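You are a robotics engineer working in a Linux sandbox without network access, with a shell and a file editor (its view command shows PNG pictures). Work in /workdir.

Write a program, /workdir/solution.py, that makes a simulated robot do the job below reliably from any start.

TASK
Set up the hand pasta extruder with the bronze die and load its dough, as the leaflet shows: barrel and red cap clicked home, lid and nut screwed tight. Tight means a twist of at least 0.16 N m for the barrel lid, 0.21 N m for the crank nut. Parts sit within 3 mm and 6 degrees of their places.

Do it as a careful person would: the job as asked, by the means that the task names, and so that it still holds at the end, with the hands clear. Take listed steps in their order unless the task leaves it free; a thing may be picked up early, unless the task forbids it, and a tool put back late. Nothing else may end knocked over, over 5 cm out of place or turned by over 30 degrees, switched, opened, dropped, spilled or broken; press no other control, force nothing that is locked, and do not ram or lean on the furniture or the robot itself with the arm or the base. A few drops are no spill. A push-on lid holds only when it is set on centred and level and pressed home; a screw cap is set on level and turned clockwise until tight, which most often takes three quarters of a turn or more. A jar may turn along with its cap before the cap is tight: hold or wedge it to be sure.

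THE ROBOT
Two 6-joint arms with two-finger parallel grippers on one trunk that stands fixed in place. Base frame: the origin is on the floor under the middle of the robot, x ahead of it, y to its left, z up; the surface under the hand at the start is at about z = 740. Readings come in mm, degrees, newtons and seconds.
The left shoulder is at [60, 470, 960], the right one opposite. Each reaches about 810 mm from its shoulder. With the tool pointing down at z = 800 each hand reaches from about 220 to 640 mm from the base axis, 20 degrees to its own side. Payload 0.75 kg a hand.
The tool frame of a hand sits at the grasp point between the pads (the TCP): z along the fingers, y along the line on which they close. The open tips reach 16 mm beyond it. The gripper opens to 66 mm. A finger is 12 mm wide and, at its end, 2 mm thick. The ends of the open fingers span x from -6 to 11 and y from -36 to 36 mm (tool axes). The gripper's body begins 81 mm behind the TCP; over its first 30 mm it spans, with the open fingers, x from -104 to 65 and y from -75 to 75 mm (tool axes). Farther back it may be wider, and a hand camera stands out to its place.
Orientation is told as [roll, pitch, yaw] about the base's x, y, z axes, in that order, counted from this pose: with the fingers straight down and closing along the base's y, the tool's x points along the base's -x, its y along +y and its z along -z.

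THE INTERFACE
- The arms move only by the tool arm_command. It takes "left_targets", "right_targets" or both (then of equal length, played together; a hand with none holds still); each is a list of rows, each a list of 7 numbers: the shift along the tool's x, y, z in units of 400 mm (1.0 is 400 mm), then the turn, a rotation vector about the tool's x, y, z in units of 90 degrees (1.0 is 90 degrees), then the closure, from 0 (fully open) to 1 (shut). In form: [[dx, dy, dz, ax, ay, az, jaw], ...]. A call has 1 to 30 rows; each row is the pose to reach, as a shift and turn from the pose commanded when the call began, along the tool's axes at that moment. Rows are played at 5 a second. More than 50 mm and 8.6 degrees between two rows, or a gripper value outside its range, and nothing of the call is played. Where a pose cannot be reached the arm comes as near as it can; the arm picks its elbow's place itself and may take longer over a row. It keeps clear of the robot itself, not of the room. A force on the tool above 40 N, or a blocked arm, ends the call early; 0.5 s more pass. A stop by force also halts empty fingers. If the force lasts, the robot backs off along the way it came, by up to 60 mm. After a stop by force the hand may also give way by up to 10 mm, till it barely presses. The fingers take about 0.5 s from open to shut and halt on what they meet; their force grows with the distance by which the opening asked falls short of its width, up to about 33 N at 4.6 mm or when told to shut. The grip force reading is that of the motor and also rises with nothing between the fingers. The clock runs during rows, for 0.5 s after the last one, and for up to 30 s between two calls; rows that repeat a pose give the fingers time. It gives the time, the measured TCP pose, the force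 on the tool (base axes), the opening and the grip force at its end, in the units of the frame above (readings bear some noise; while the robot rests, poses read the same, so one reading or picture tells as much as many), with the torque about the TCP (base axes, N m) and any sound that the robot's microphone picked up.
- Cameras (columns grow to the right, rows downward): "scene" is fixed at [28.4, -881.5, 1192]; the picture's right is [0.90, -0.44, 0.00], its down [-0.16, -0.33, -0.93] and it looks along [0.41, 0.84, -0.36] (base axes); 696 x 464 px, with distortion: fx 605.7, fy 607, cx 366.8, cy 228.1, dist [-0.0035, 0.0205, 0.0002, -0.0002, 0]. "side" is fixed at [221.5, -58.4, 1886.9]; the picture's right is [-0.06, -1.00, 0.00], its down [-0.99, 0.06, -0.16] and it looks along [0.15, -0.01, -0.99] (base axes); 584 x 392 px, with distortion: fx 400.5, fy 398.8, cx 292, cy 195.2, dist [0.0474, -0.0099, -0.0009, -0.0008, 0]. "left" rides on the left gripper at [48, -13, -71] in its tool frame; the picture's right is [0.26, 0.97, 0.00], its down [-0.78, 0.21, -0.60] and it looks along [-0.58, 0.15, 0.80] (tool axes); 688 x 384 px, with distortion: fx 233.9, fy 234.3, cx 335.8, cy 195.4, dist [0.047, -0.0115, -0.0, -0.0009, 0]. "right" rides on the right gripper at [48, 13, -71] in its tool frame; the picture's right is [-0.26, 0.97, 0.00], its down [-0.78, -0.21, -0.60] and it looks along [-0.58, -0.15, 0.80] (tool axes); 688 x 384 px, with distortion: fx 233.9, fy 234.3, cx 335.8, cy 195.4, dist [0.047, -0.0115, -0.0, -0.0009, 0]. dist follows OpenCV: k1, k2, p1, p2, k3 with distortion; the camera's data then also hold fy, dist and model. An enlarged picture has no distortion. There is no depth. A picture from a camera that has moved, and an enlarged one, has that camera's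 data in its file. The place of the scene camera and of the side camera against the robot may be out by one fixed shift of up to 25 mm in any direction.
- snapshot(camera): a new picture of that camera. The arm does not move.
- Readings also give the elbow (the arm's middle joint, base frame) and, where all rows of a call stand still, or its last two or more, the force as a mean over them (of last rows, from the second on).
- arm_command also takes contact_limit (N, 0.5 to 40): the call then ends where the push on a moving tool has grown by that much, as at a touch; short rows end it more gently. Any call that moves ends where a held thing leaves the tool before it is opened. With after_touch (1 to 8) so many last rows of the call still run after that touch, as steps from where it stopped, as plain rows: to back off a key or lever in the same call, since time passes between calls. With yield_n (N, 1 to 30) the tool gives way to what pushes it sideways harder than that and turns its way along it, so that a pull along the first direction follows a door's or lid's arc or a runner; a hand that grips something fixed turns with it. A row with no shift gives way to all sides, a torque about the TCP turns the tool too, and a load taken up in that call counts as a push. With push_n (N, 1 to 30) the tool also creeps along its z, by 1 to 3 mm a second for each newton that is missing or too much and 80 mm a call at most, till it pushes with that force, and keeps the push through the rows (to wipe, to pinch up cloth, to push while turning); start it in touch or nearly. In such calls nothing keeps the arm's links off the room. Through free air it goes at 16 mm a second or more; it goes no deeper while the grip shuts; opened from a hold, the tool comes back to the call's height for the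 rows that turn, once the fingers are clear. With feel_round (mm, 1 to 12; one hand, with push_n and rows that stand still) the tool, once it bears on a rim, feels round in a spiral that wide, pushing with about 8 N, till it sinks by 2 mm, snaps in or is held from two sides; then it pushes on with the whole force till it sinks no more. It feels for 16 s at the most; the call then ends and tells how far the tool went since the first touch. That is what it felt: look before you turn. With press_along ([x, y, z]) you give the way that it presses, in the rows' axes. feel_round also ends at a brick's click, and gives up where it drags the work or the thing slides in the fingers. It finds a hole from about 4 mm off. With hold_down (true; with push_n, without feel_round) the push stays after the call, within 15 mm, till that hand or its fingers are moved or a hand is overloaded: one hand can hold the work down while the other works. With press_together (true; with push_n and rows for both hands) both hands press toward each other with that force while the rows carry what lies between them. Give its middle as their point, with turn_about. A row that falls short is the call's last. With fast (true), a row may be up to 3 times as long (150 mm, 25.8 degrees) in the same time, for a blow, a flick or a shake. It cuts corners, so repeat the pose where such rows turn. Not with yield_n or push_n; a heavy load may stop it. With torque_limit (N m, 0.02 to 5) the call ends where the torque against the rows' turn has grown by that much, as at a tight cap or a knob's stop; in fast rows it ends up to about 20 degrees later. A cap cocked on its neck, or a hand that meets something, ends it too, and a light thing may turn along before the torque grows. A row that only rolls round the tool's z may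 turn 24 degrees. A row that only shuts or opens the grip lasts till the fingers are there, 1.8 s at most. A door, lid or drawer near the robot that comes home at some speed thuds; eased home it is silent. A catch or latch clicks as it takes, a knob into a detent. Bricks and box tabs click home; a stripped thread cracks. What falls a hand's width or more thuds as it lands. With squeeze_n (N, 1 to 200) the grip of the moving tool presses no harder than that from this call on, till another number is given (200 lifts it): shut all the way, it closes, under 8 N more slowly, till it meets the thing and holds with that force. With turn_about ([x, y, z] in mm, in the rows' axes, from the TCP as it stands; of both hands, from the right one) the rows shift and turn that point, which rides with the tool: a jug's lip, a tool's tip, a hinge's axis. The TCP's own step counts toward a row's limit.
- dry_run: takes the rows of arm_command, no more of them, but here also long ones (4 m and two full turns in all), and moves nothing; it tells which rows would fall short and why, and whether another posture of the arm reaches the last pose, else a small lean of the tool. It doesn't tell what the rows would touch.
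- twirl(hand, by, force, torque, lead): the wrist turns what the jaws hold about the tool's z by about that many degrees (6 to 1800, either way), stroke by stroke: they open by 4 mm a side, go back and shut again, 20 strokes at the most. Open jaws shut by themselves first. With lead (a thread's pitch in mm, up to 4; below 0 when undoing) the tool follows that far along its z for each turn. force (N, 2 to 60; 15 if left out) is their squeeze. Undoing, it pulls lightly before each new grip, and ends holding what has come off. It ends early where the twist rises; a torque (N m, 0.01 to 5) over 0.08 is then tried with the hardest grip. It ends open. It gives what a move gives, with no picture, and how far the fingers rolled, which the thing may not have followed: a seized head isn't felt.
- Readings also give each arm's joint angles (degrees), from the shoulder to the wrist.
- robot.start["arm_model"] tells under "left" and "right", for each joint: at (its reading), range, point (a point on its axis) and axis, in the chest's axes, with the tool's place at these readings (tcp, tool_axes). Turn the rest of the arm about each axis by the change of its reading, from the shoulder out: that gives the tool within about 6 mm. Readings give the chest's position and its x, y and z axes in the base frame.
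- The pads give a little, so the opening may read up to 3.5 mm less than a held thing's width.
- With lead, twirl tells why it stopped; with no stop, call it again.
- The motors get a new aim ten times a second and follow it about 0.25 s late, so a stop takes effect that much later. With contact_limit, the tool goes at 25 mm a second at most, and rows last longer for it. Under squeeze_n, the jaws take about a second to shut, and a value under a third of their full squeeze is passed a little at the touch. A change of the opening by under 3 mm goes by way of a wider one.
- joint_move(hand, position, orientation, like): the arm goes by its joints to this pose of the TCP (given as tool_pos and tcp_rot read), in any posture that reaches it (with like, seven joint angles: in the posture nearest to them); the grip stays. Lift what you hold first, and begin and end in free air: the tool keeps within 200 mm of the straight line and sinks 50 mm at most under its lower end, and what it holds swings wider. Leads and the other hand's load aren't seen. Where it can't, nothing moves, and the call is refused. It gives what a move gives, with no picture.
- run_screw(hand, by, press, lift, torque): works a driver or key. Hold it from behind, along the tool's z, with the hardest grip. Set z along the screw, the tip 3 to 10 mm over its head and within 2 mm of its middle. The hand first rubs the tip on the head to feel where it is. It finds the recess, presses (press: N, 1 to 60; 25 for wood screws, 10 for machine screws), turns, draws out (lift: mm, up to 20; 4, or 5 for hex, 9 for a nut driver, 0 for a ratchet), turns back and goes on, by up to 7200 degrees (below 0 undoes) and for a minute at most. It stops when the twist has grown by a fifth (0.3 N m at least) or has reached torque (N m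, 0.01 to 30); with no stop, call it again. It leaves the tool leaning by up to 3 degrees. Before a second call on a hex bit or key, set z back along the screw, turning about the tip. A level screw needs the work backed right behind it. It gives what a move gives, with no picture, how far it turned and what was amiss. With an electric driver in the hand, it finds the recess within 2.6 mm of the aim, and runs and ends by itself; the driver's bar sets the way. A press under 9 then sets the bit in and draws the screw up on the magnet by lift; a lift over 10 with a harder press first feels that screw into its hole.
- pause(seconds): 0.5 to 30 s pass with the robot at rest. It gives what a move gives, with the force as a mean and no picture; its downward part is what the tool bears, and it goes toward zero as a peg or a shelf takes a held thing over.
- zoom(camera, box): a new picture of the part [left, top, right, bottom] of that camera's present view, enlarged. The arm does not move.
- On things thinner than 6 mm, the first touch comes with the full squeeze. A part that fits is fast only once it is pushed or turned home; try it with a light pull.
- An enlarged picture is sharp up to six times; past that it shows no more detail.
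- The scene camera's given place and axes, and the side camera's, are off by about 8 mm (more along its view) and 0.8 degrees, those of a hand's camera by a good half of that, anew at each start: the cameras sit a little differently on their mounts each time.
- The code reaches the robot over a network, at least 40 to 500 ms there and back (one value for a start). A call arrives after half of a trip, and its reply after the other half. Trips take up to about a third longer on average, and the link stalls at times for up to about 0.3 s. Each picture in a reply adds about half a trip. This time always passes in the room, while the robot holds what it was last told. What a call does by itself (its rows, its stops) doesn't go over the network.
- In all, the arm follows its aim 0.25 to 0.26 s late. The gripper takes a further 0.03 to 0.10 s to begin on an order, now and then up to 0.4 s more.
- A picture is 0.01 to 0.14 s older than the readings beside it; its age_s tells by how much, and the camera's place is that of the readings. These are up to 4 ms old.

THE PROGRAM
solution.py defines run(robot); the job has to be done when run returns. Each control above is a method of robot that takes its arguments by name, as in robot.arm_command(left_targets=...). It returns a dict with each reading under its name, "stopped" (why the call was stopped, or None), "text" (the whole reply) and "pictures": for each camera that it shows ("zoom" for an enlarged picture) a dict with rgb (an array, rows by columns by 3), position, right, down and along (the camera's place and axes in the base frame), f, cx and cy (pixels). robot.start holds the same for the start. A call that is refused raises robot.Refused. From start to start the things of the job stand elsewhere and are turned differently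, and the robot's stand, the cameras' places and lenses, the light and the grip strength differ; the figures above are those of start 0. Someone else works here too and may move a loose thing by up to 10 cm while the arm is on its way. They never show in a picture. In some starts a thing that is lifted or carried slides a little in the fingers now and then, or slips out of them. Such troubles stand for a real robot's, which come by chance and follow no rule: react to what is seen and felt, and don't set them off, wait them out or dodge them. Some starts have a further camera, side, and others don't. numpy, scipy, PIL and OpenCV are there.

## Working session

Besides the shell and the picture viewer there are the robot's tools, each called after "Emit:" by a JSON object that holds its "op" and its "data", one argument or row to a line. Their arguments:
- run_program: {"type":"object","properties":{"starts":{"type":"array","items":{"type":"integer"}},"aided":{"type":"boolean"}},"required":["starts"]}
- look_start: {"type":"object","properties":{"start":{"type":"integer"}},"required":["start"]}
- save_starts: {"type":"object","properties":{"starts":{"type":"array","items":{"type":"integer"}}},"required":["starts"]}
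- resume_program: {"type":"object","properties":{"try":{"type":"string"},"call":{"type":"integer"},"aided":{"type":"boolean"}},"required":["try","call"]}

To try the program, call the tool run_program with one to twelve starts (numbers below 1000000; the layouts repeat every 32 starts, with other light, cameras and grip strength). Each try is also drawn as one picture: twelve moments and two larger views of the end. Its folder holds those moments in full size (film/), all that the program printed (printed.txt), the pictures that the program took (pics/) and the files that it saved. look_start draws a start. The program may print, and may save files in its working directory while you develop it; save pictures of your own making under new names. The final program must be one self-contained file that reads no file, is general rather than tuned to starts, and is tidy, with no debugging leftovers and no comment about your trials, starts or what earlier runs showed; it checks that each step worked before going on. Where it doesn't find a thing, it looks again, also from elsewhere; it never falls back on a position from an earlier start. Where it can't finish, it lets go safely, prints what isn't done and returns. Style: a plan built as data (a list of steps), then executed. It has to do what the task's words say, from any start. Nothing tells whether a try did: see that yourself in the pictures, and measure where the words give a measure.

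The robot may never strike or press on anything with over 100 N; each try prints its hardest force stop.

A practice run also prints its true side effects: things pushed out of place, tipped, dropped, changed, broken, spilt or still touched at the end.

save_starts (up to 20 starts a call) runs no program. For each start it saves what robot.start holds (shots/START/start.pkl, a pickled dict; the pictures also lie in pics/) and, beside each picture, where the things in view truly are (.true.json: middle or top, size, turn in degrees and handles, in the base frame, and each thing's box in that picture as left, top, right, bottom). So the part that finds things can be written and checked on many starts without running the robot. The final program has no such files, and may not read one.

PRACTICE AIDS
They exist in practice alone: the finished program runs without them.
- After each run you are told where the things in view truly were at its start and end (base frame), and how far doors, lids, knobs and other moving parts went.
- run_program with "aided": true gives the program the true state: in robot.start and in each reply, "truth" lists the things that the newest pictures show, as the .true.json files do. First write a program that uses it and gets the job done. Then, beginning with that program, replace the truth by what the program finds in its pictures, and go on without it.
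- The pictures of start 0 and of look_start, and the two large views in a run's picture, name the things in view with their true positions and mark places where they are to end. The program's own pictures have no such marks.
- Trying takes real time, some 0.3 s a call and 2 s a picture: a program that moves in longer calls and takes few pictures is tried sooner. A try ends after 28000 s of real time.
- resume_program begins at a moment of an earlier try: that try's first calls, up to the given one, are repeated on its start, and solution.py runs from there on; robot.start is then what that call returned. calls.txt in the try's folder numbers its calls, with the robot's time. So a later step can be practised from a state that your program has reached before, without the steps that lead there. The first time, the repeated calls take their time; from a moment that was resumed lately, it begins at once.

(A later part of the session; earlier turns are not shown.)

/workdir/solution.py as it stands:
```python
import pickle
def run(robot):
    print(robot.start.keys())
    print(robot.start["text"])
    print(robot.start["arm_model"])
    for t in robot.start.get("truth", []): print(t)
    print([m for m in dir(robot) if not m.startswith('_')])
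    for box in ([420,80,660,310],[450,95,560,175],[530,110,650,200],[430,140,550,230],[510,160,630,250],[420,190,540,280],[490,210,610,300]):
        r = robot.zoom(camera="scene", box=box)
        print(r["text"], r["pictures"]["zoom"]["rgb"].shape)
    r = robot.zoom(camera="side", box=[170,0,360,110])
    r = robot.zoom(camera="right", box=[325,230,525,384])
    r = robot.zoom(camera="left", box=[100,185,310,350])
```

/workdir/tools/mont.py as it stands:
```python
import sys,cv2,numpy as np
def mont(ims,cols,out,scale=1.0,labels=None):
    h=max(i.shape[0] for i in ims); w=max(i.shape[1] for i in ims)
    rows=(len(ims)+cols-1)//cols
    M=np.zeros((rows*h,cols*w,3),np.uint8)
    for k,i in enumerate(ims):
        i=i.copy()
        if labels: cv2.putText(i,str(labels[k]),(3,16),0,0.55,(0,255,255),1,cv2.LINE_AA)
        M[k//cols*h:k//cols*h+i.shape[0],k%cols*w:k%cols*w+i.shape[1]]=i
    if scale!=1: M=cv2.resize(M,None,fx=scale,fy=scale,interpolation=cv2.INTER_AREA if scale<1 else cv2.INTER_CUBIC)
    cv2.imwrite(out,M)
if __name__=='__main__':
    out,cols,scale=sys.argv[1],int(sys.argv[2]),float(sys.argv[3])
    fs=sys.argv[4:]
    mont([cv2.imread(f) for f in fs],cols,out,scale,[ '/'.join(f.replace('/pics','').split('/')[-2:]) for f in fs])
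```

View /workdir/view/a.png

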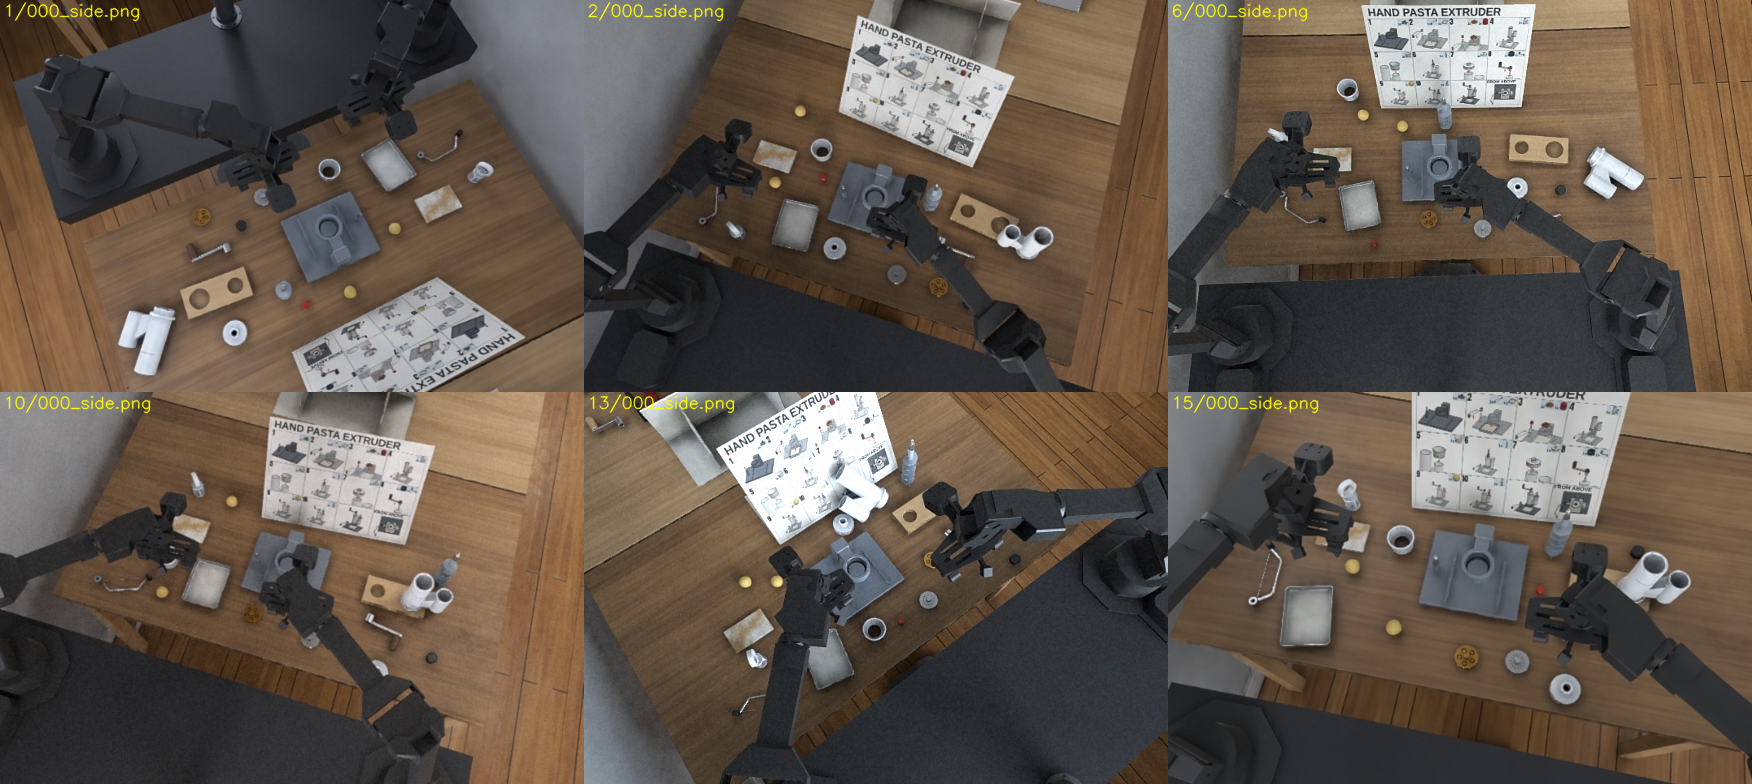

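View /workdir/view/b.png

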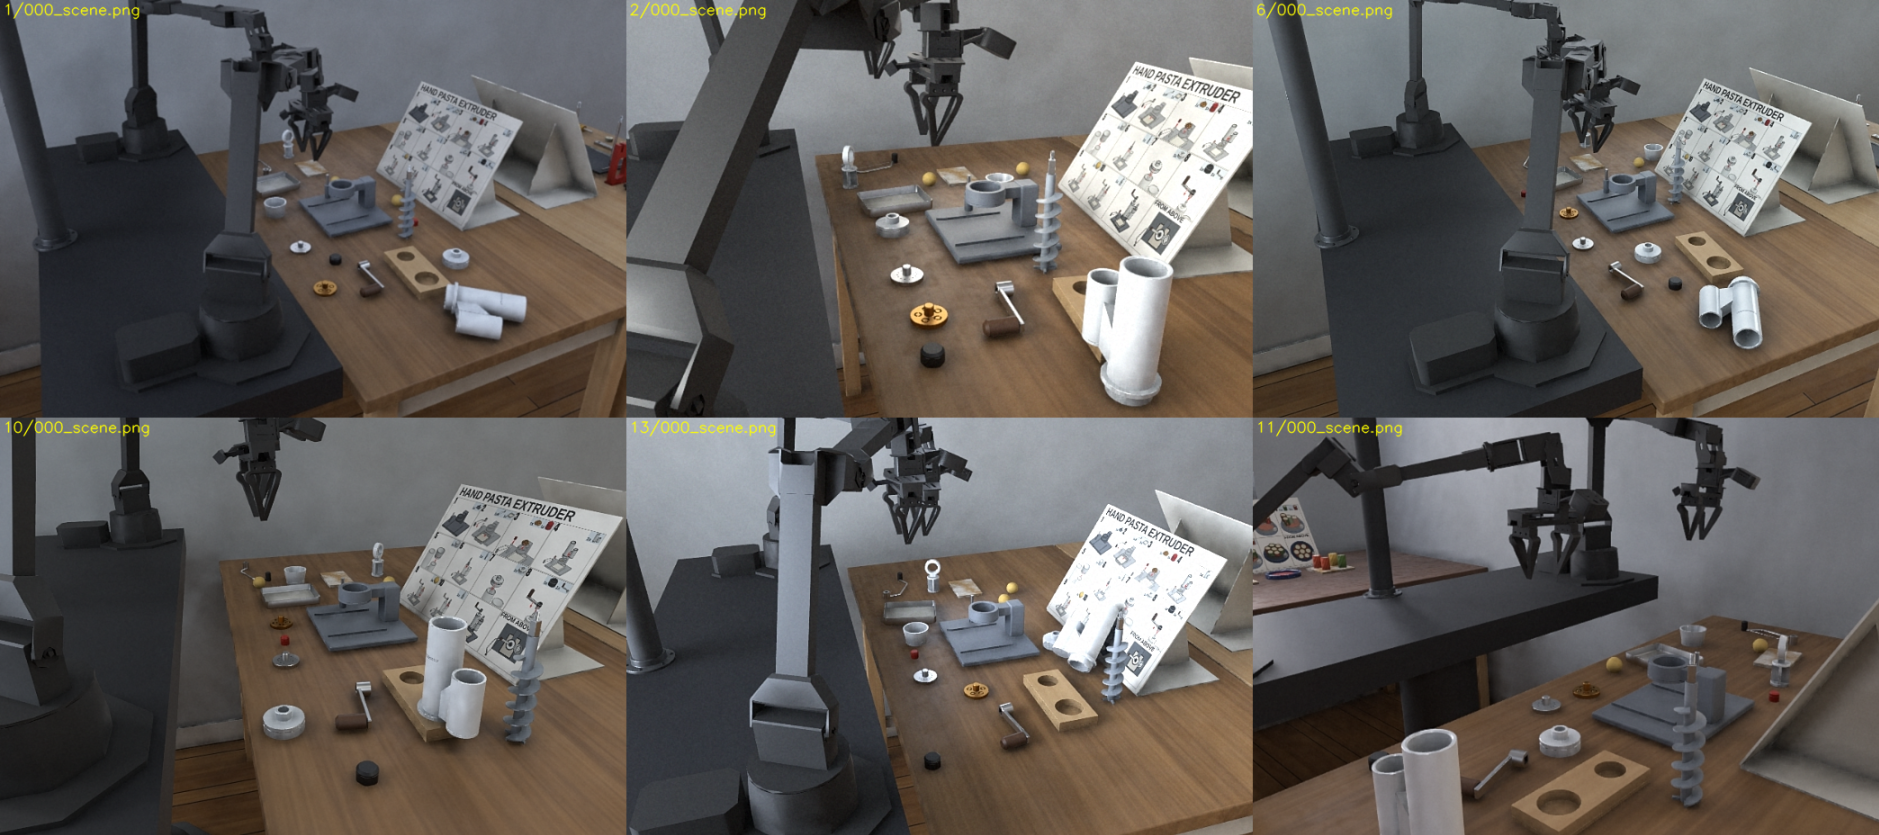

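```bash
cd /workdir && mkdir -p src && cat > src/base0.py <<'EOF'
import numpy as np, cv2, time, pickle
from scipy.spatial.transform import Rotation as Rot
R0=np.diag([-1.,1,-1])
def rpy2R(a): return Rot.from_euler('xyz',a,degrees=True).as_matrix()@R0
def R2rpy(R): return Rot.from_matrix(R@R0.T).as_euler('xyz',degrees=True)
class Arm:
    def __init__(s,robot,h):
        s.robot=robot; s.h=h; s.r=robot.start
        s.cp=np.array(s.r[h+'_tool_pos'],float); s.cR=rpy2R(s.r[h+'_tcp_rot']); s.jaw=0
    def move(s,p=None,R=None,jaw=None,step=40,hold=0,**kw):
        p=s.cp if p is None else np.array(p,float); R=s.cR if R is None else R
        if jaw is not None: s.jaw=jaw
        d=s.cR.T@(p-s.cp); w=Rot.from_matrix(s.cR.T@R).as_rotvec(degrees=True)
        n=int(max(1,np.ceil(np.linalg.norm(d)/step),np.ceil(np.linalg.norm(w)/8)))
        rows=[list(d*k/n/400)+list(w*k/n/90)+[s.jaw] for k in range(1,n+1)]
        rows+= [rows[-1]]*hold
        s.r=s.robot.arm_command(**{s.h+'_targets':[[float(x) for x in r] for r in rows]},**kw)
        s.cp,s.cR=p,R
        h=s.h
        print('cmd',np.round(p,1),np.round(R2rpy(R),1),'got',s.r[h+'_tool_pos'],s.r[h+'_tcp_rot'],'F',s.r[h+'_contact_force'],'w',s.r[h+'_gripper_width'],s.r['stopped'],list(s.r['pictures']),s.r['clock'])
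        return s.r
EOF
cat src/base0.py > solution.py; cat >> solution.py <<'EOF'
def run(robot):
    L=Arm(robot,'left'); R=Arm(robot,'right')
    r=L.move([300,450,1050]); print(r['text'], r.keys())
    r=R.move([600,-20,1060],rpy2R([0,15,0]))
    robot.snapshot(camera='right')
    r=R.move([560,-20,1060],rpy2R([0,-45,0]))
    robot.snapshot(camera='right')
    r=R.move([600,0,1000],rpy2R([0,-45,0]))
    r=robot.snapshot(camera='right'); print(r['text'],r.keys(), r['pictures']['right'].keys())
    r=robot.zoom(camera='right',box=[200,0,500,200]); print(r['text'],r.keys(), {k:(v if k!='rgb' else v.shape) for k,v in r['pictures']['zoom'].items()})
    r=robot.zoom(camera='right',box=[200,0,250,200]); print(r['text'],r.keys(), {k:(v if k!='rgb' else v.shape) for k,v in r['pictures']['zoom'].items()})
    r=robot.zoom(camera='right',box=[200,50,220,60]); print(r['text'],r.keys(), {k:(v if k!='rgb' else v.shape) for k,v in r['pictures']['zoom'].items()})
    robot.snapshot(camera='scene')
    r=robot.dry_run(right_targets=[[0,0,2,0,0,0,0]]); print(r)
    r=robot.pause(seconds=0.5); print(r)
    r=robot.joint_move(hand='right',position=[400,-200,1000],orientation=[0,0,90]); print(r)
    t=time.time(); a=np.random.rand(1000,1000); a@a; print(time.time()-t)
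    import os; print(os.cpu_count(), os.getcwd())
EOF
```

```text
(no output)
```

Emit:
{"op": "run_program", "data": {
  "starts": [5],
  "aided": true
}}

```text
start 5: the program ran to its end; ended at 13 s after 14 calls; force stops 0; side effects: none; picture: runs/003_start5/film.png
truly, at the start (base frame, mm): small floured pan middle [305.0, 146.0, 750.0], turned 3.0 degrees; swing wire arm middle [363.0, 387.0, 751.0], turned -175.0 degrees; bronze rigatoni die middle [328.0, -186.0, 751.0], turned 86.0 degrees; hopper funnel middle [529.0, 190.0, 758.0], turned -77.0 degrees; feed auger middle [420.0, -417.0, 834.0], turned -65.0 degrees; extruder crank middle [428.0, -253.0, 751.0], turned -72.0 degrees; firm dough ball middle [450.0, 191.0, 754.0], turned 155.0 degrees; firm dough ball middle [316.0, 299.0, 754.0], turned -140.0 degrees; loop pusher middle [621.0, 347.0, 786.0], turned 180.0 degrees; post cap middle [462.0, -157.0, 748.0], turned -81.0 degrees; extruder barrel middle [673.0, -287.0, 815.0], turned -50.0 degrees; barrel lid middle [311.0, -318.0, 755.0], turned -148.0 degrees; crank nut middle [339.0, -20.0, 749.0], turned -146.0 degrees; steel spaghetti die middle [306.0, -115.0, 751.0], turned -90.0 degrees; extruder stand middle [481.0, 6.0, 785.0], turned -90.0 degrees; dough board middle [521.0, 315.0, 744.0], turned -90.0 degrees
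truly, at the end (base frame, mm): small floured pan middle [305.0, 146.0, 750.0], turned 3.0 degrees; swing wire arm middle [363.0, 387.0, 751.0], turned -175.0 degrees; bronze rigatoni die middle [328.0, -186.0, 751.0], turned 86.0 degrees; hopper funnel middle [529.0, 190.0, 758.0], turned -77.0 degrees; feed auger middle [420.0, -417.0, 834.0], turned -65.0 degrees; extruder crank middle [428.0, -253.0, 751.0], turned -72.0 degrees; firm dough ball middle [450.0, 191.0, 754.0], turned 155.0 degrees; firm dough ball middle [316.0, 299.0, 754.0], turned -140.0 degrees; loop pusher middle [621.0, 347.0, 786.0], turned 180.0 degrees; post cap middle [462.0, -157.0, 748.0], turned -81.0 degrees; extruder barrel middle [673.0, -287.0, 815.0], turned -50.0 degrees; barrel lid middle [311.0, -318.0, 755.0], turned -148.0 degrees; crank nut middle [339.0, -20.0, 749.0], turned -146.0 degrees; steel spaghetti die middle [306.0, -115.0, 751.0], turned -90.0 degrees; drying block middle [531.0, -275.0, 750.0], turned -90.0 degrees; extruder stand middle [481.0, 6.0, 785.0], turned -90.0 degrees
1230.0], 'chest position': [-0.1, 0.1, 960.1], 'chest axes': [[1.0, 0.0, 0.0], [0.0, 1.0, 0.0], [0.0, 0.0, 1.0]], 'truth': [{'name': 'small floured pan', 'centre': [305.0, 146.0, 750.0], 'size': [100.0, 130.0, 20.0], 'yaw': 3.0, 'tilt': 0, 'foot_top_z': [740.0, 760.0]}, {'name': 'swing wire arm', 'centre': [363.0, 387.0, 751.0], 'size': [152.0, 43.0, 25.0], 'yaw': -175.0, 'tilt': 0, 'foot_top_z': [739.0, 764.0]}, {'name': 'bronze rigatoni die', 'centre': [328.0, -186.0, 751.0], 'size': [49.0, 49.0, 22.0], 'yaw': 86.0, 'tilt': 0, 'foot_top_z': [740.0, 762.0]}, {'name': 'hopper funnel', 'centre': [529.0, 190.0, 758.0], 'size': [59.0, 59.0, 36.0], 'yaw': -77.0, 'tilt': 0, 'foot_top_z': [740.0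, 776.0]}, {'name': 'feed auger', 'centre': [420.0, -417.0, 834.0], 'size': [38.0, 37.0, 189.0], 'yaw': -65.0, 'tilt': 0, 'foot_top_z': [740.0, 929.0]}, {'name': 'extruder crank', 'centre': [428.0, -253.0, 751.0], 'size': [108.0, 22.0, 66.0], 'yaw': -72.0, 'tilt': 90, 'foot_top_z': [740.0, 762.0]}, {'name': 'firm dough ball', 'centre': [450.0, 191.0, 754.0], 'size': [31.0, 31.0, 29.0], 'yaw': 155.0, 'tilt': 0, 'foot_top_z': [740.0, 769.0]}, {'name': 'firm dough ball', 'centre': [316.0, 299.0, 754.0], 'size': [31.0, 31.0, 29.0], 'yaw': -140.0, 'tilt': 0, 'foot_top_z': [740.0, 769.0]}, {'name': 'loop pusher', 'centre': [621.0, 347.0, 786.0], 'size': [33.0, 40.0, 92.0], 'yaw': 180.0, 'tilt': 0, 'foot_top_z': [740.0, 832.0]}, {'name': 'post cap', 'centre': [462.0, -157.0, 748.0], 'size': [17.0, 17.0, 16.0], 'yaw': -81.0, 'tilt': 0, 'foot_top_z': [740.0, 756.0]}, {'name': 'extruder barrel', 'centre': [673.0, -287.0, 815.0], 'size': [116.0, 62.0, 150.0], 'yaw': -50.0, 'tilt': 0, 'foot_top_z': [740.0, 890.0]}, {'name': 'barrel lid', 'centre': [311.0, -318.0, 755.0], 'size': [59.0, 59.0, 30.0], 'yaw': -148.0, 'tilt': 0, 'foot_top_z': [740.0, 770.0]}, {'name': 'crank nut', 'centre': [339.0, -20.0, 749.0], 'size': [28.0, 28.0, 18.0], 'yaw': -146.0, 'tilt': 0, 'foot_top_z': [740.0, 758.0]}, {'name': 'steel spaghetti die', 'centre': [306.0, -115.0, 751.0], 'size': [49.0, 49.0, 22.0], 'yaw': -90.0, 'tilt': 0, 'foot_top_z': [740.0, 762.0]}, {'name': 'drying block', 'centre': [531.0, -275.0, 750.0], 'size': [170.0, 76.0, 20.0], 'yaw': -90.0, 'tilt': 0, 'foot_top_z': [740.0, 760.0]}, {'name': 'extruder stand', 'centre': [481.0, 6.0, 785.0], 'size': [212.0, 180.0, 91.0], 'yaw': -90.0, 'tilt': 0, 'foot_top_z': [740.0, 831.0]}], 'pictures': {}}
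0.0512385368347168
2 /workdir/runs/003_start5
```

```bash
cd /workdir; cat runs/002_start5/printed.txt | cut -c1-900; ls runs/002_start5/pics
```

```text
cat: runs/002_start5/printed.txt: No such file or directory
ls: cannot access 'runs/002_start5/pics': No such file or directory
```

```bash
cd /workdir && cat runs/003_start5/printed.txt | cut -c1-700; ls runs/003_start5/pics; cat runs/003_start5/calls.txt; cd runs/003_start5/pics; python3 /workdir/tools/mont.py /workdir/view/a.png 2 1 $(ls *.png | grep -v ^000)
```

```text
cmd [ 300.  450. 1050.] [ 0.8  1.1 -0.1] got [301.0, 449.4, 1049.6] [0.0, 0.9, -0.1] F [3.9, -0.5, 1.5] w 66.0 None [] 1.9
clock: 1.9
left_tool_pos: [301.0, 449.4, 1049.6]
left_tcp_rot: [0.0, 0.9, -0.1]
left_contact_force: [3.9, -0.5, 1.5]
left_torque: [-0.07, -0.04, 0.05]
left_gripper_width: 66.0
left_grasp_force: 0.1
left_joint angles: [4.8, -21.5, 0.0, 113.7, 0.1, 88.7, 4.7]
left_elbow: [5.9, 475.0, 1260.9]
right_tool_pos: [345.4, -68.2, 963.8]
right_tcp_rot: [-1.0, 0.7, 0.3]
right_contact_force: [1.5, 2.0, 1.2]
right_torque: [-0.06, 0.07, -0.01]
right_gripper_width: 66.0
right_grasp_force: 0.0
right_joint angles: [54.6, 29.2, 0.0, 66.4, 0.0, 85.6, 54.3]
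right_elbow: [175.0, -307.9, 1193.0]
left joints allow a turn about the tool's z of: [180.0, -170.0]
chest position: [-0.1, 0.1, 960.1]
chest axes: [[1.0, 0.0, 0.0], [0.0, 1.0, 0.0], [0.0, 0.0, 1.0]] dict_keys(['stopped', 'text', 'clock', 'left_tool_pos', 'left_tcp_rot', 'left_contact_force', 'left_torque', 'left_gripper_width', 'left_grasp_force', 'left_joint angles', 'left_elbow', 'right_tool_pos', 'right_tcp_rot', 'right_contact_force', 'right_torque', 'right_gripper_width', 'right_grasp_force', 'right_joint angles', 'right_elbow', "left joints allow a turn about the tool's z of", 'chest position', 'chest axes', 'truth', 'pictures'])
cmd [ 600.  -20. 1060.] [ 0. 15.  0.] got [415.7, -52.9, 996.0] [-0.2, 4.1, 0.1] F [-1.2, -0.5, 0.5] w 66.0 None [] 3.4
cmd [ 560.  -20. 1060.] [  0. -45.   0.] got [378.5, -55.9, 977.3] [-2.1, -54.6, 1.7] F [1.6, 4.9, -1.3] w 66.0 None [] 5.9
cmd [ 600.    0. 1000.] [  0. -45.   0.] got [424.3, -39.4, 931.9] [-2.0, -55.1, 1.9] F [-2.2, -4.2, 0.7] w 66.0 None [] 7.2
taken dict_keys(['stopped', 'text', 'taken', 'truth', 'pictures']) dict_keys(['position', 'right', 'down', 'along', 'f', 'cx', 'cy', 'fy', 'dist', 'model', 'age_s', 'rgb'])
1.96 times; it has an f, cx and cy of its own dict_keys(['stopped', 'text', '1.96 times; it has an f, cx and cy of its own', 'truth', 'pictures']) {'position': array([338.8, -26.1, 931.5]), 'right': array([0.1415, 0.9712, 0.1917]), 'down': array([-0.0456, -0.187 ,  0.9813]), 'along': array([ 0.9888, -0.1477,  0.0179]), 'f': 459.1, 'cx': 316.8, 'cy': 373.0, 'age_s': 0.034, 'rgb': (382, 688, 3)}
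1.97 times; it has an f, cx and cy of its own dict_keys(['stopped', 'text', '1.97 times; it has an f, cx and cy of its own', 'truth', 'pictures']) {'position': array([338.8, -26.1, 931.5]), 'right': array([0.1415, 0.9712, 0.1918]), 'down': array([-0.0456, -0.1871,  0.9812]), 'along': array([ 0.9888, -0.1477,  0.0179]), 'f': 461.1, 'cx': 557.6, 'cy': 373.1, 'age_s': 0.031, 'rgb': (382, 688, 3)}
15.98 times; it has an f, cx and cy of its own dict_keys(['stopped', 'text', '15.98 times; it has an f, cx and cy of its own', 'truth', 'pictures']) {'position': array([338.8, -26.1, 931.5]), 'right': array([0.1415, 0.9712, 0.1919]), 'down': array([-0.0457, -0.1872,  0.9812]), 'along': array([ 0.9888, -0.1477,  0.0179]), 'f': 3736.9, 'cx': 2301.5, 'cy': 2374.8, 'age_s': 0.028, 'rgb': (382, 688, 3)}
{'stopped': None, 'text': 'right hand would fall short: row 1 (row 1: joint 2 at its end (1 is at the shoulder); short by 568.0 mm and 0.0 degrees; no clear posture reaches the last pose from here)', 'right hand would fall short': 'row 1 (row 1: joint 2 at its end (1 is at the shoulder); short by 568.0 mm and 0.0 degrees; no clear posture reaches the last pose from here)', 'truth': [{'name': 'small floured pan', 'centre': [305.0, 146.0, 750.0], 'size': [100.0, 130.0, 20.0], 'yaw': 3.0, 'tilt': 0, 'foot_top_z': [740.0, 760.0]}, {'name': 'swing wire arm', 'centre': [363.0, 387.0, 751.0], 'size': [152.0, 43.0, 25.0], 'yaw': -175.0, 'tilt': 0, 'foot_top_z': [739.0, 764.0]}, {'name': 'bronze riga
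{'stopped': None, 'text': 'clock: 9.8\nleft_tool_pos: [299.3, 450.0, 1048.6]\nleft_tcp_rot: [0.0, 1.1, -0.1]\nleft_contact_force: [2.2, -0.8, 1.4]\nleft_mean force: [2.45, -1.02, 1.13]\nleft_torque: [-0.03, -0.06, 0.04]\nleft_gripper_width: 66.0\nleft_grasp_force: 0.1\nleft_joint angles: [4.7, -21.7, 0.0, 114.1, 0.1, 88.8, 4.5]\nleft_elbow: [5.3, 475.0, 1260.9]\nright_tool_pos: [425.1, -38.3, 932.1]\nright_tcp_rot: [-1.8, -55.2, 1.8]\nright_contact_force: [-1.7, -4.3, 0.6]\nright_mean force: [-2.13, -4.34, 0.82]\nright_torque: [-0.06, 0.06, -0.06]\nright_gripper_width: 66.0\nright_grasp_force: 0.0\nright_joint angles: [65.1, 32.2, 0.0, 84.8, -64.6, 55.8, 99.9]\nright_elbow: [147.9, -278.8, 1
{'stopped': None, 'text': 'clock: 12.6\nleft_tool_pos: [299.1, 450.1, 1048.5]\nleft_tcp_rot: [0.0, 1.1, -0.1]\nleft_contact_force: [2.6, -0.4, 2.1]\nleft_torque: [0.07, -0.03, 0.05]\nleft_gripper_width: 66.0\nleft_grasp_force: 0.1\nleft_joint angles: [4.7, -21.7, 0.0, 114.1, 0.1, 88.8, 4.5]\nleft_elbow: [5.3, 475.0, 1260.9]\nright_tool_pos: [397.1, -199.2, 984.0]\nright_tcp_rot: [1.4, 1.6, 89.9]\nright_contact_force: [0.6, 2.4, -1.0]\nright_torque: [-0.01, -0.07, -0.07]\nright_gripper_width: 66.0\nright_grasp_force: 0.0\nright_joint angles: [38.9, 16.7, 0.0, 82.2, -0.4, 83.2, -50.9]\nright_elbow: [171.9, -380.0, 1230.0]\nchest position: [-0.1, 0.1, 960.1]\nchest axes: [[1.0, 0.0, 0.0], [0.0,
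0.0512385368347168
2 /workdir/runs/003_start5
000_left.json
000_left.png
000_right.json
000_right.png
000_scene.json
000_scene.png
000_side.json
000_side.png
003_right.json
003_right.png
006_right.json
006_right.png
008_right.json
008_right.png
009_zoom.json
009_zoom.png
010_zoom.json
010_zoom.png
011_zoom.json
011_zoom.png
012_scene.json
012_scene.png
1 1.9 s arm_command
2 3.4 s arm_command
3 3.5 s snapshot
4 5.9 s arm_command
5 6.1 s snapshot
6 7.2 s arm_command
7 7.4 s snapshot
8 7.6 s zoom
9 7.9 s zoom
10 8.1 s zoom
11 8.3 s snapshot
12 8.6 s dry_run
13 9.8 s pause
14 12.6 s joint_move
```

View /workdir/view/a.png

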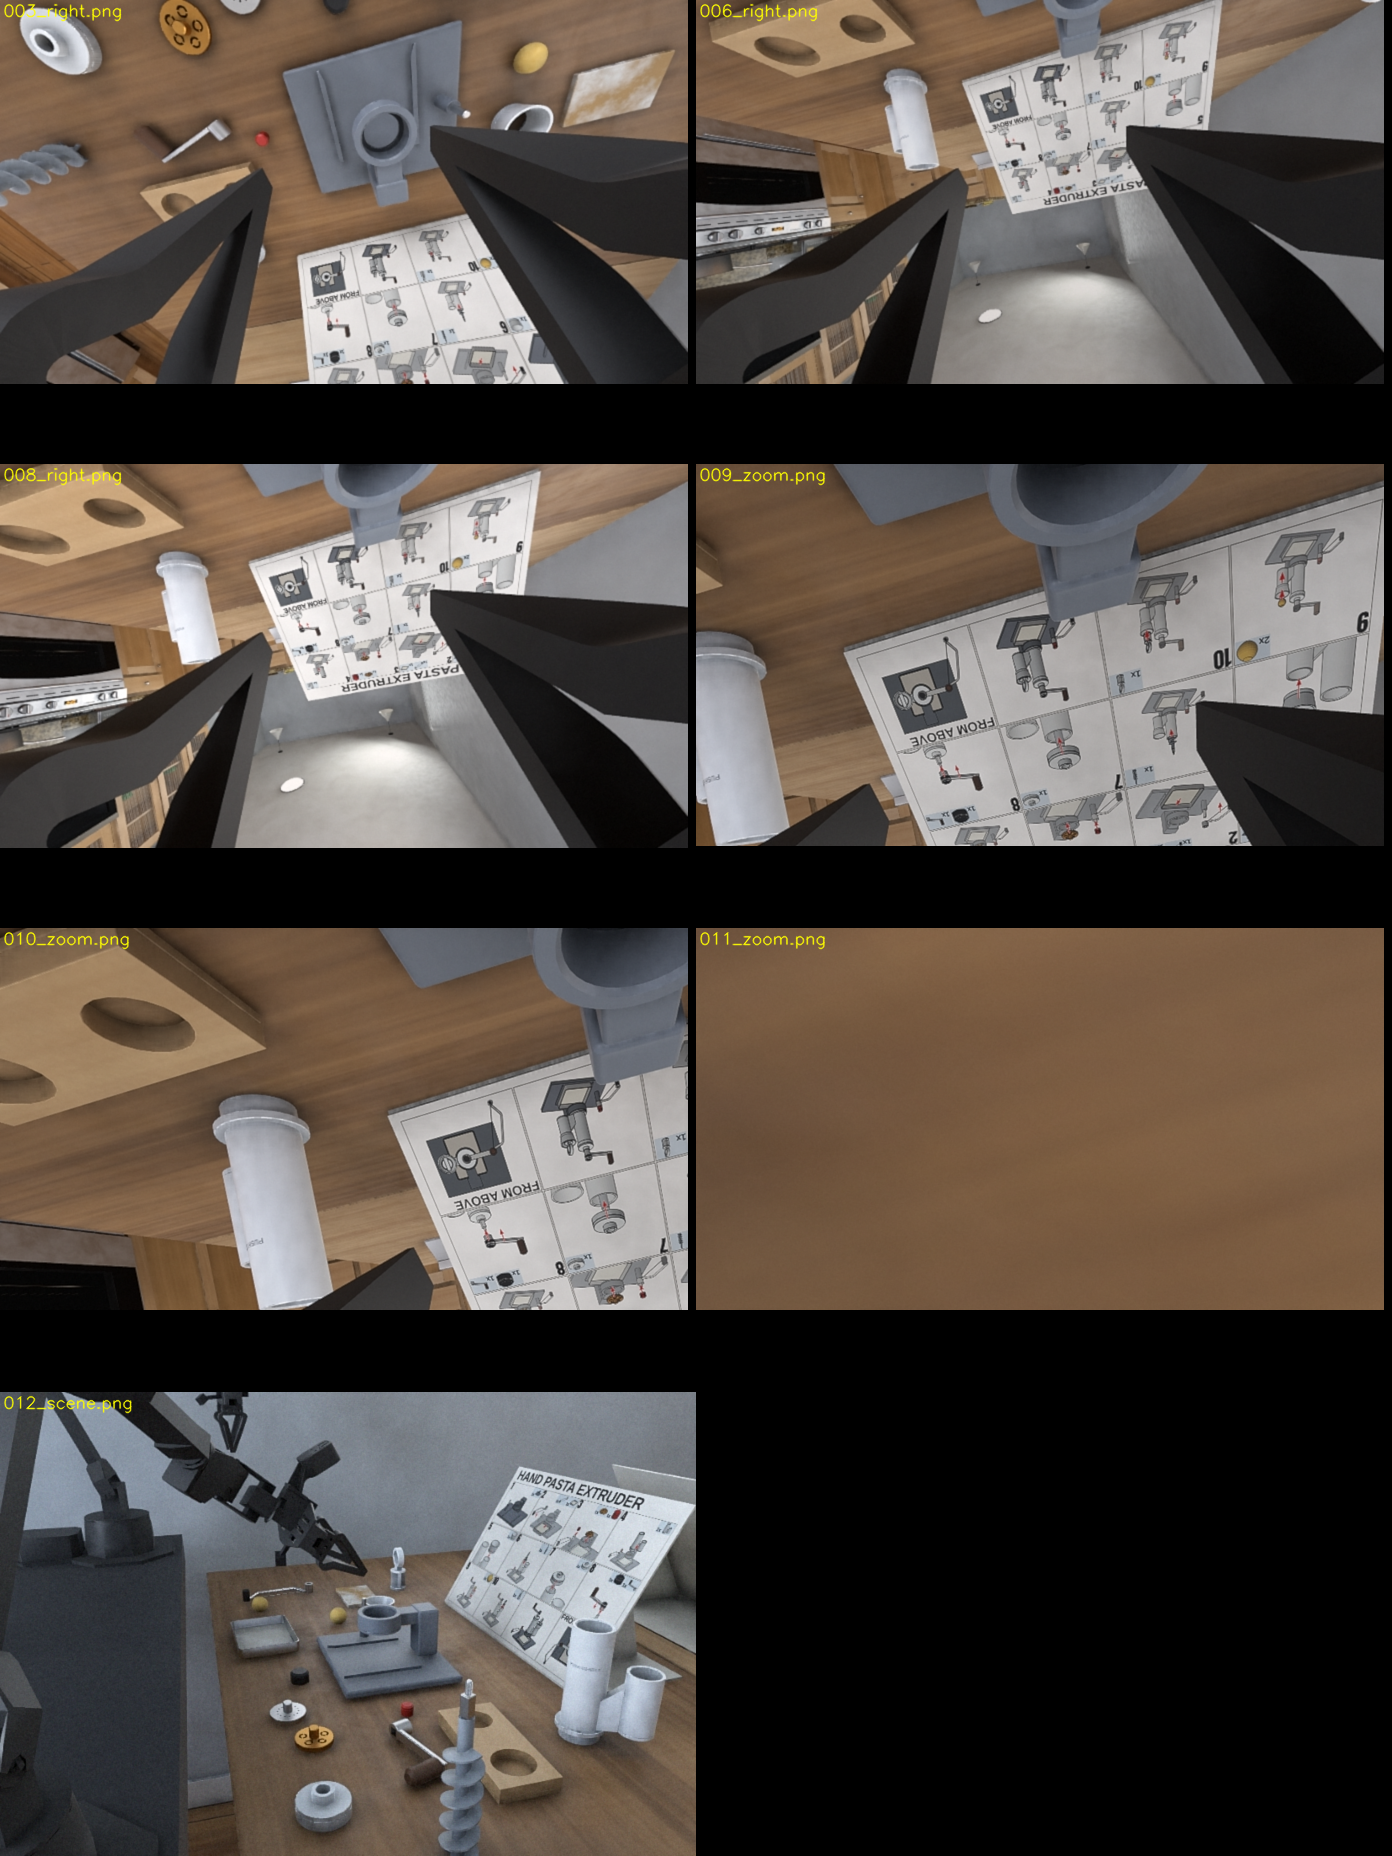

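```bash
cd /workdir && pip list 2>/dev/null | head -40; which gcc g++ cc; cat src/base0.py > solution.py; cat >> solution.py <<'EOF'
def run(robot):
    L=Arm(robot,'left'); R=Arm(robot,'right')
    t=time.time()
    r=L.move([300,450,1050]); print(time.time()-t); t=time.time()
    r=R.move([400,-60,1000],rpy2R([0,-35,10])); print(time.time()-t); t=time.time()
    r=R.move([510,-50,1000],rpy2R([0,-40,15]),hold=5); print(time.time()-t); t=time.time()
    robot.pause(seconds=5); print('pause',time.time()-t); t=time.time()
    robot.snapshot(camera='right'); print('snap',time.time()-t); t=time.time()
    for y in range(0,240,40):
        for x in range(180,540,72):
            robot.zoom(camera='right',box=[x-4,max(0,y-2),x+76,y+42])
    print('30 zooms',time.time()-t)
EOF
```

```text
which: no gcc in (/usr/local/sbin:/usr/local/bin:/usr/sbin:/usr/bin:/sbin:/bin)
which: no g++ in (/usr/local/sbin:/usr/local/bin:/usr/sbin:/usr/bin:/sbin:/bin)
which: no cc in (/usr/local/sbin:/usr/local/bin:/usr/sbin:/usr/bin:/sbin:/bin)
```

Emit:
{"op": "run_program", "data": {
  "starts": [5]
}}

```text
start 5: the program ran to its end; ended at 19 s after 35 calls; force stops 0; side effects: none; picture: runs/004_start5/film.png
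truly, at the start (base frame, mm): small floured pan middle [305.0, 146.0, 750.0], turned 3.0 degrees; swing wire arm middle [363.0, 387.0, 751.0], turned -175.0 degrees; bronze rigatoni die middle [328.0, -186.0, 751.0], turned 86.0 degrees; hopper funnel middle [529.0, 190.0, 758.0], turned -77.0 degrees; feed auger middle [420.0, -417.0, 834.0], turned -65.0 degrees; extruder crank middle [428.0, -253.0, 751.0], turned -72.0 degrees; firm dough ball middle [450.0, 191.0, 754.0], turned 155.0 degrees; firm dough ball middle [316.0, 299.0, 754.0], turned -140.0 degrees; loop pusher middle [621.0, 347.0, 786.0], turned 180.0 degrees; post cap middle [462.0, -157.0, 748.0], turned -81.0 degrees; extruder barrel middle [673.0, -287.0, 815.0], turned -50.0 degrees; barrel lid middle [311.0, -318.0, 755.0], turned -148.0 degrees; crank nut middle [339.0, -20.0, 749.0], turned -146.0 degrees; steel spaghetti die middle [306.0, -115.0, 751.0], turned -90.0 degrees; extruder stand middle [481.0, 6.0, 785.0], turned -90.0 degrees; dough board middle [521.0, 315.0, 744.0], turned -90.0 degrees
truly, at the end (base frame, mm): small floured pan middle [305.0, 146.0, 750.0], turned 3.0 degrees; swing wire arm middle [363.0, 387.0, 751.0], turned -175.0 degrees; bronze rigatoni die middle [328.0, -186.0, 751.0], turned 86.0 degrees; hopper funnel middle [529.0, 190.0, 758.0], turned -77.0 degrees; feed auger middle [420.0, -417.0, 834.0], turned -65.0 degrees; extruder crank middle [428.0, -253.0, 751.0], turned -72.0 degrees; firm dough ball middle [450.0, 191.0, 754.0], turned 155.0 degrees; firm dough ball middle [316.0, 299.0, 754.0], turned -140.0 degrees; loop pusher middle [621.0, 347.0, 786.0], turned 180.0 degrees; post cap middle [462.0, -157.0, 748.0], turned -81.0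 degrees; extruder barrel middle [673.0, -287.0, 815.0], turned -50.0 degrees; barrel lid middle [311.0, -318.0, 755.0], turned -148.0 degrees; crank nut middle [339.0, -20.0, 749.0], turned -146.0 degrees; extruder stand middle [481.0, 6.0, 785.0], turned -90.0 degrees; steel spaghetti die middle [306.0, -115.0, 751.0], turned -90.0 degrees; leaflet middle [789.0, 27.0, 873.0], turned -87.0 degrees
cmd [ 300.  450. 1050.] [ 0.8  1.1 -0.1] got [301.0, 449.4, 1049.6] [0.0, 0.9, -0.1] F [3.9, -0.5, 1.5] w 66.0 None [] 1.9
0.8314859867095947
cmd [ 400.  -60. 1000.] [ -0. -35.  10.] got [402.5, -60.9, 994.0] [-0.5, -34.1, 9.9] F [4.0, 6.2, 0.3] w 66.0 None [] 3.5
0.6590414047241211
cmd [ 510.  -50. 1000.] [  0. -40.  15.] got [507.0, -50.0, 1000.8] [0.3, -39.8, 14.4] F [-4.8, -5.1, -1.2] w 66.0 None [] 5.8
0.8939590454101562
pause 2.2720744609832764
snap 1.1964468955993652
30 zooms 14.959255933761597
```

```bash
cd /workdir; d=$(ls -d runs/* | tail -1); ls $d/pics | head -20; cp $d/pics/0??_right.png view/ ; ls view
```

```text
000_left.json
000_left.png
000_right.json
000_right.png
000_scene.json
000_scene.png
000_side.json
000_side.png
007_right.json
007_right.png
008_zoom.json
008_zoom.png
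009_zoom.json
009_zoom.png
010_zoom.json
010_zoom.png
011_zoom.json
011_zoom.png
012_zoom.json
012_zoom.png
000_right.png
007_right.png
a.png
b.png
```

```bash
cd /workdir && cat > tools/stitch.py <<'EOF'
import json,glob,cv2,numpy as np,sys
fs=sorted(glob.glob('runs/004_start5/pics/*_zoom.png'))
F=1500;W,H=2600,1700;CX,CY=1100,1300
M=np.zeros((H,W,3),np.uint8)
for f in fs:
    j=json.load(open(f[:-3]+'json')); im=cv2.imread(f); s=F/j['f']
    A=np.array([[s,0,CX-s*j['cx']],[0,s,CY-s*j['cy']]])
    w=cv2.warpAffine(im,A,(W,H),flags=cv2.INTER_CUBIC); m=cv2.erode(cv2.warpAffine(np.ones(im.shape[:2],np.uint8),A,(W,H)),np.ones((5,5)))
    M[m>0]=w[m>0]
M=M[::-1,::-1]
cv2.imwrite('view/leaf.png',M); cv2.imwrite('view/a.png',cv2.resize(M,None,fx=.4,fy=.4,interpolation=cv2.INTER_AREA))
EOF
python3 tools/stitch.py; python3 -c "
import pkgutil; print([m.name for m in pkgutil.iter_modules() if 'site-packages' in str(m.module_finder)])"
```

```text
['OpenGL', 'PIL', 'absl', 'etils', 'fsspec', 'glfw', 'importlib_resources', 'mujoco', 'numpy', 'scipy', 'typing_extensions', 'zipp']
```

View /workdir/view/a.png

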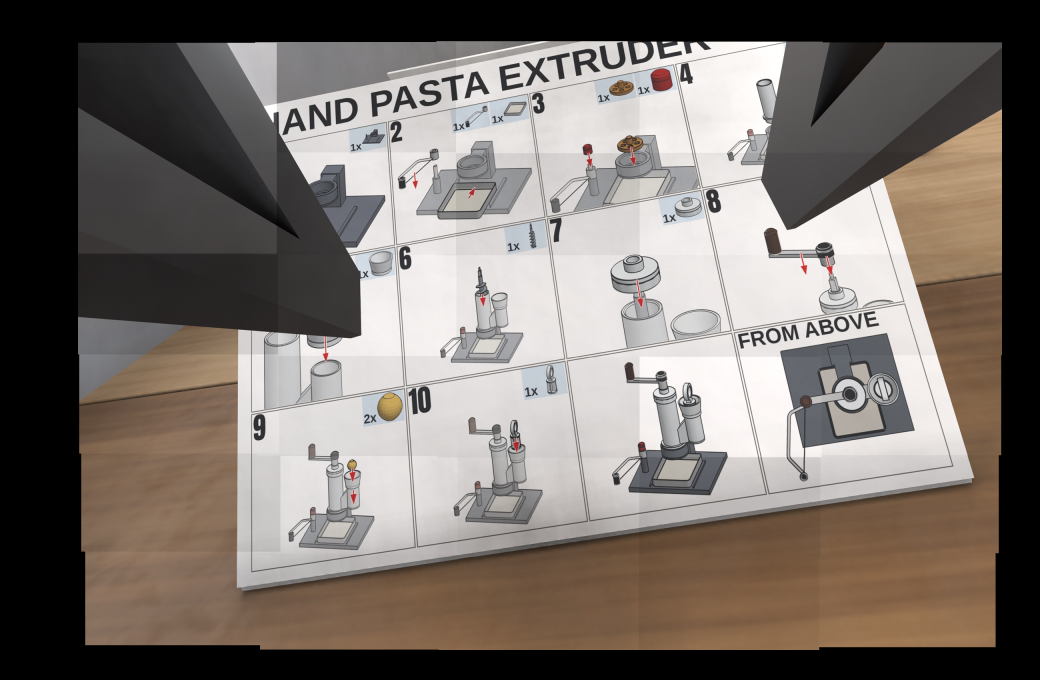

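```bash
cd /workdir && python3 -c "
import cv2,numpy as np
M=cv2.imread('view/leaf.png')
src=np.float32([[388,122],[676,64],[952,465],[251,571]])/0.4
dst=np.float32([[600,0],[1800,0],[2400,1650],[0,1650]])
R=cv2.warpPerspective(M,cv2.getPerspectiveTransform(src,dst),(2400,1650),flags=cv2.INTER_CUBIC)
cv2.imwrite('view/leafrect.png',R)
cv2.imwrite('view/a.png',cv2.resize(R[1100:,1200:],None,fx=1.4,fy=1.4,interpolation=cv2.INTER_CUBIC)); cv2.imwrite('view/b.png',R[:1100,600:])
"
```

```text
(no output)
```

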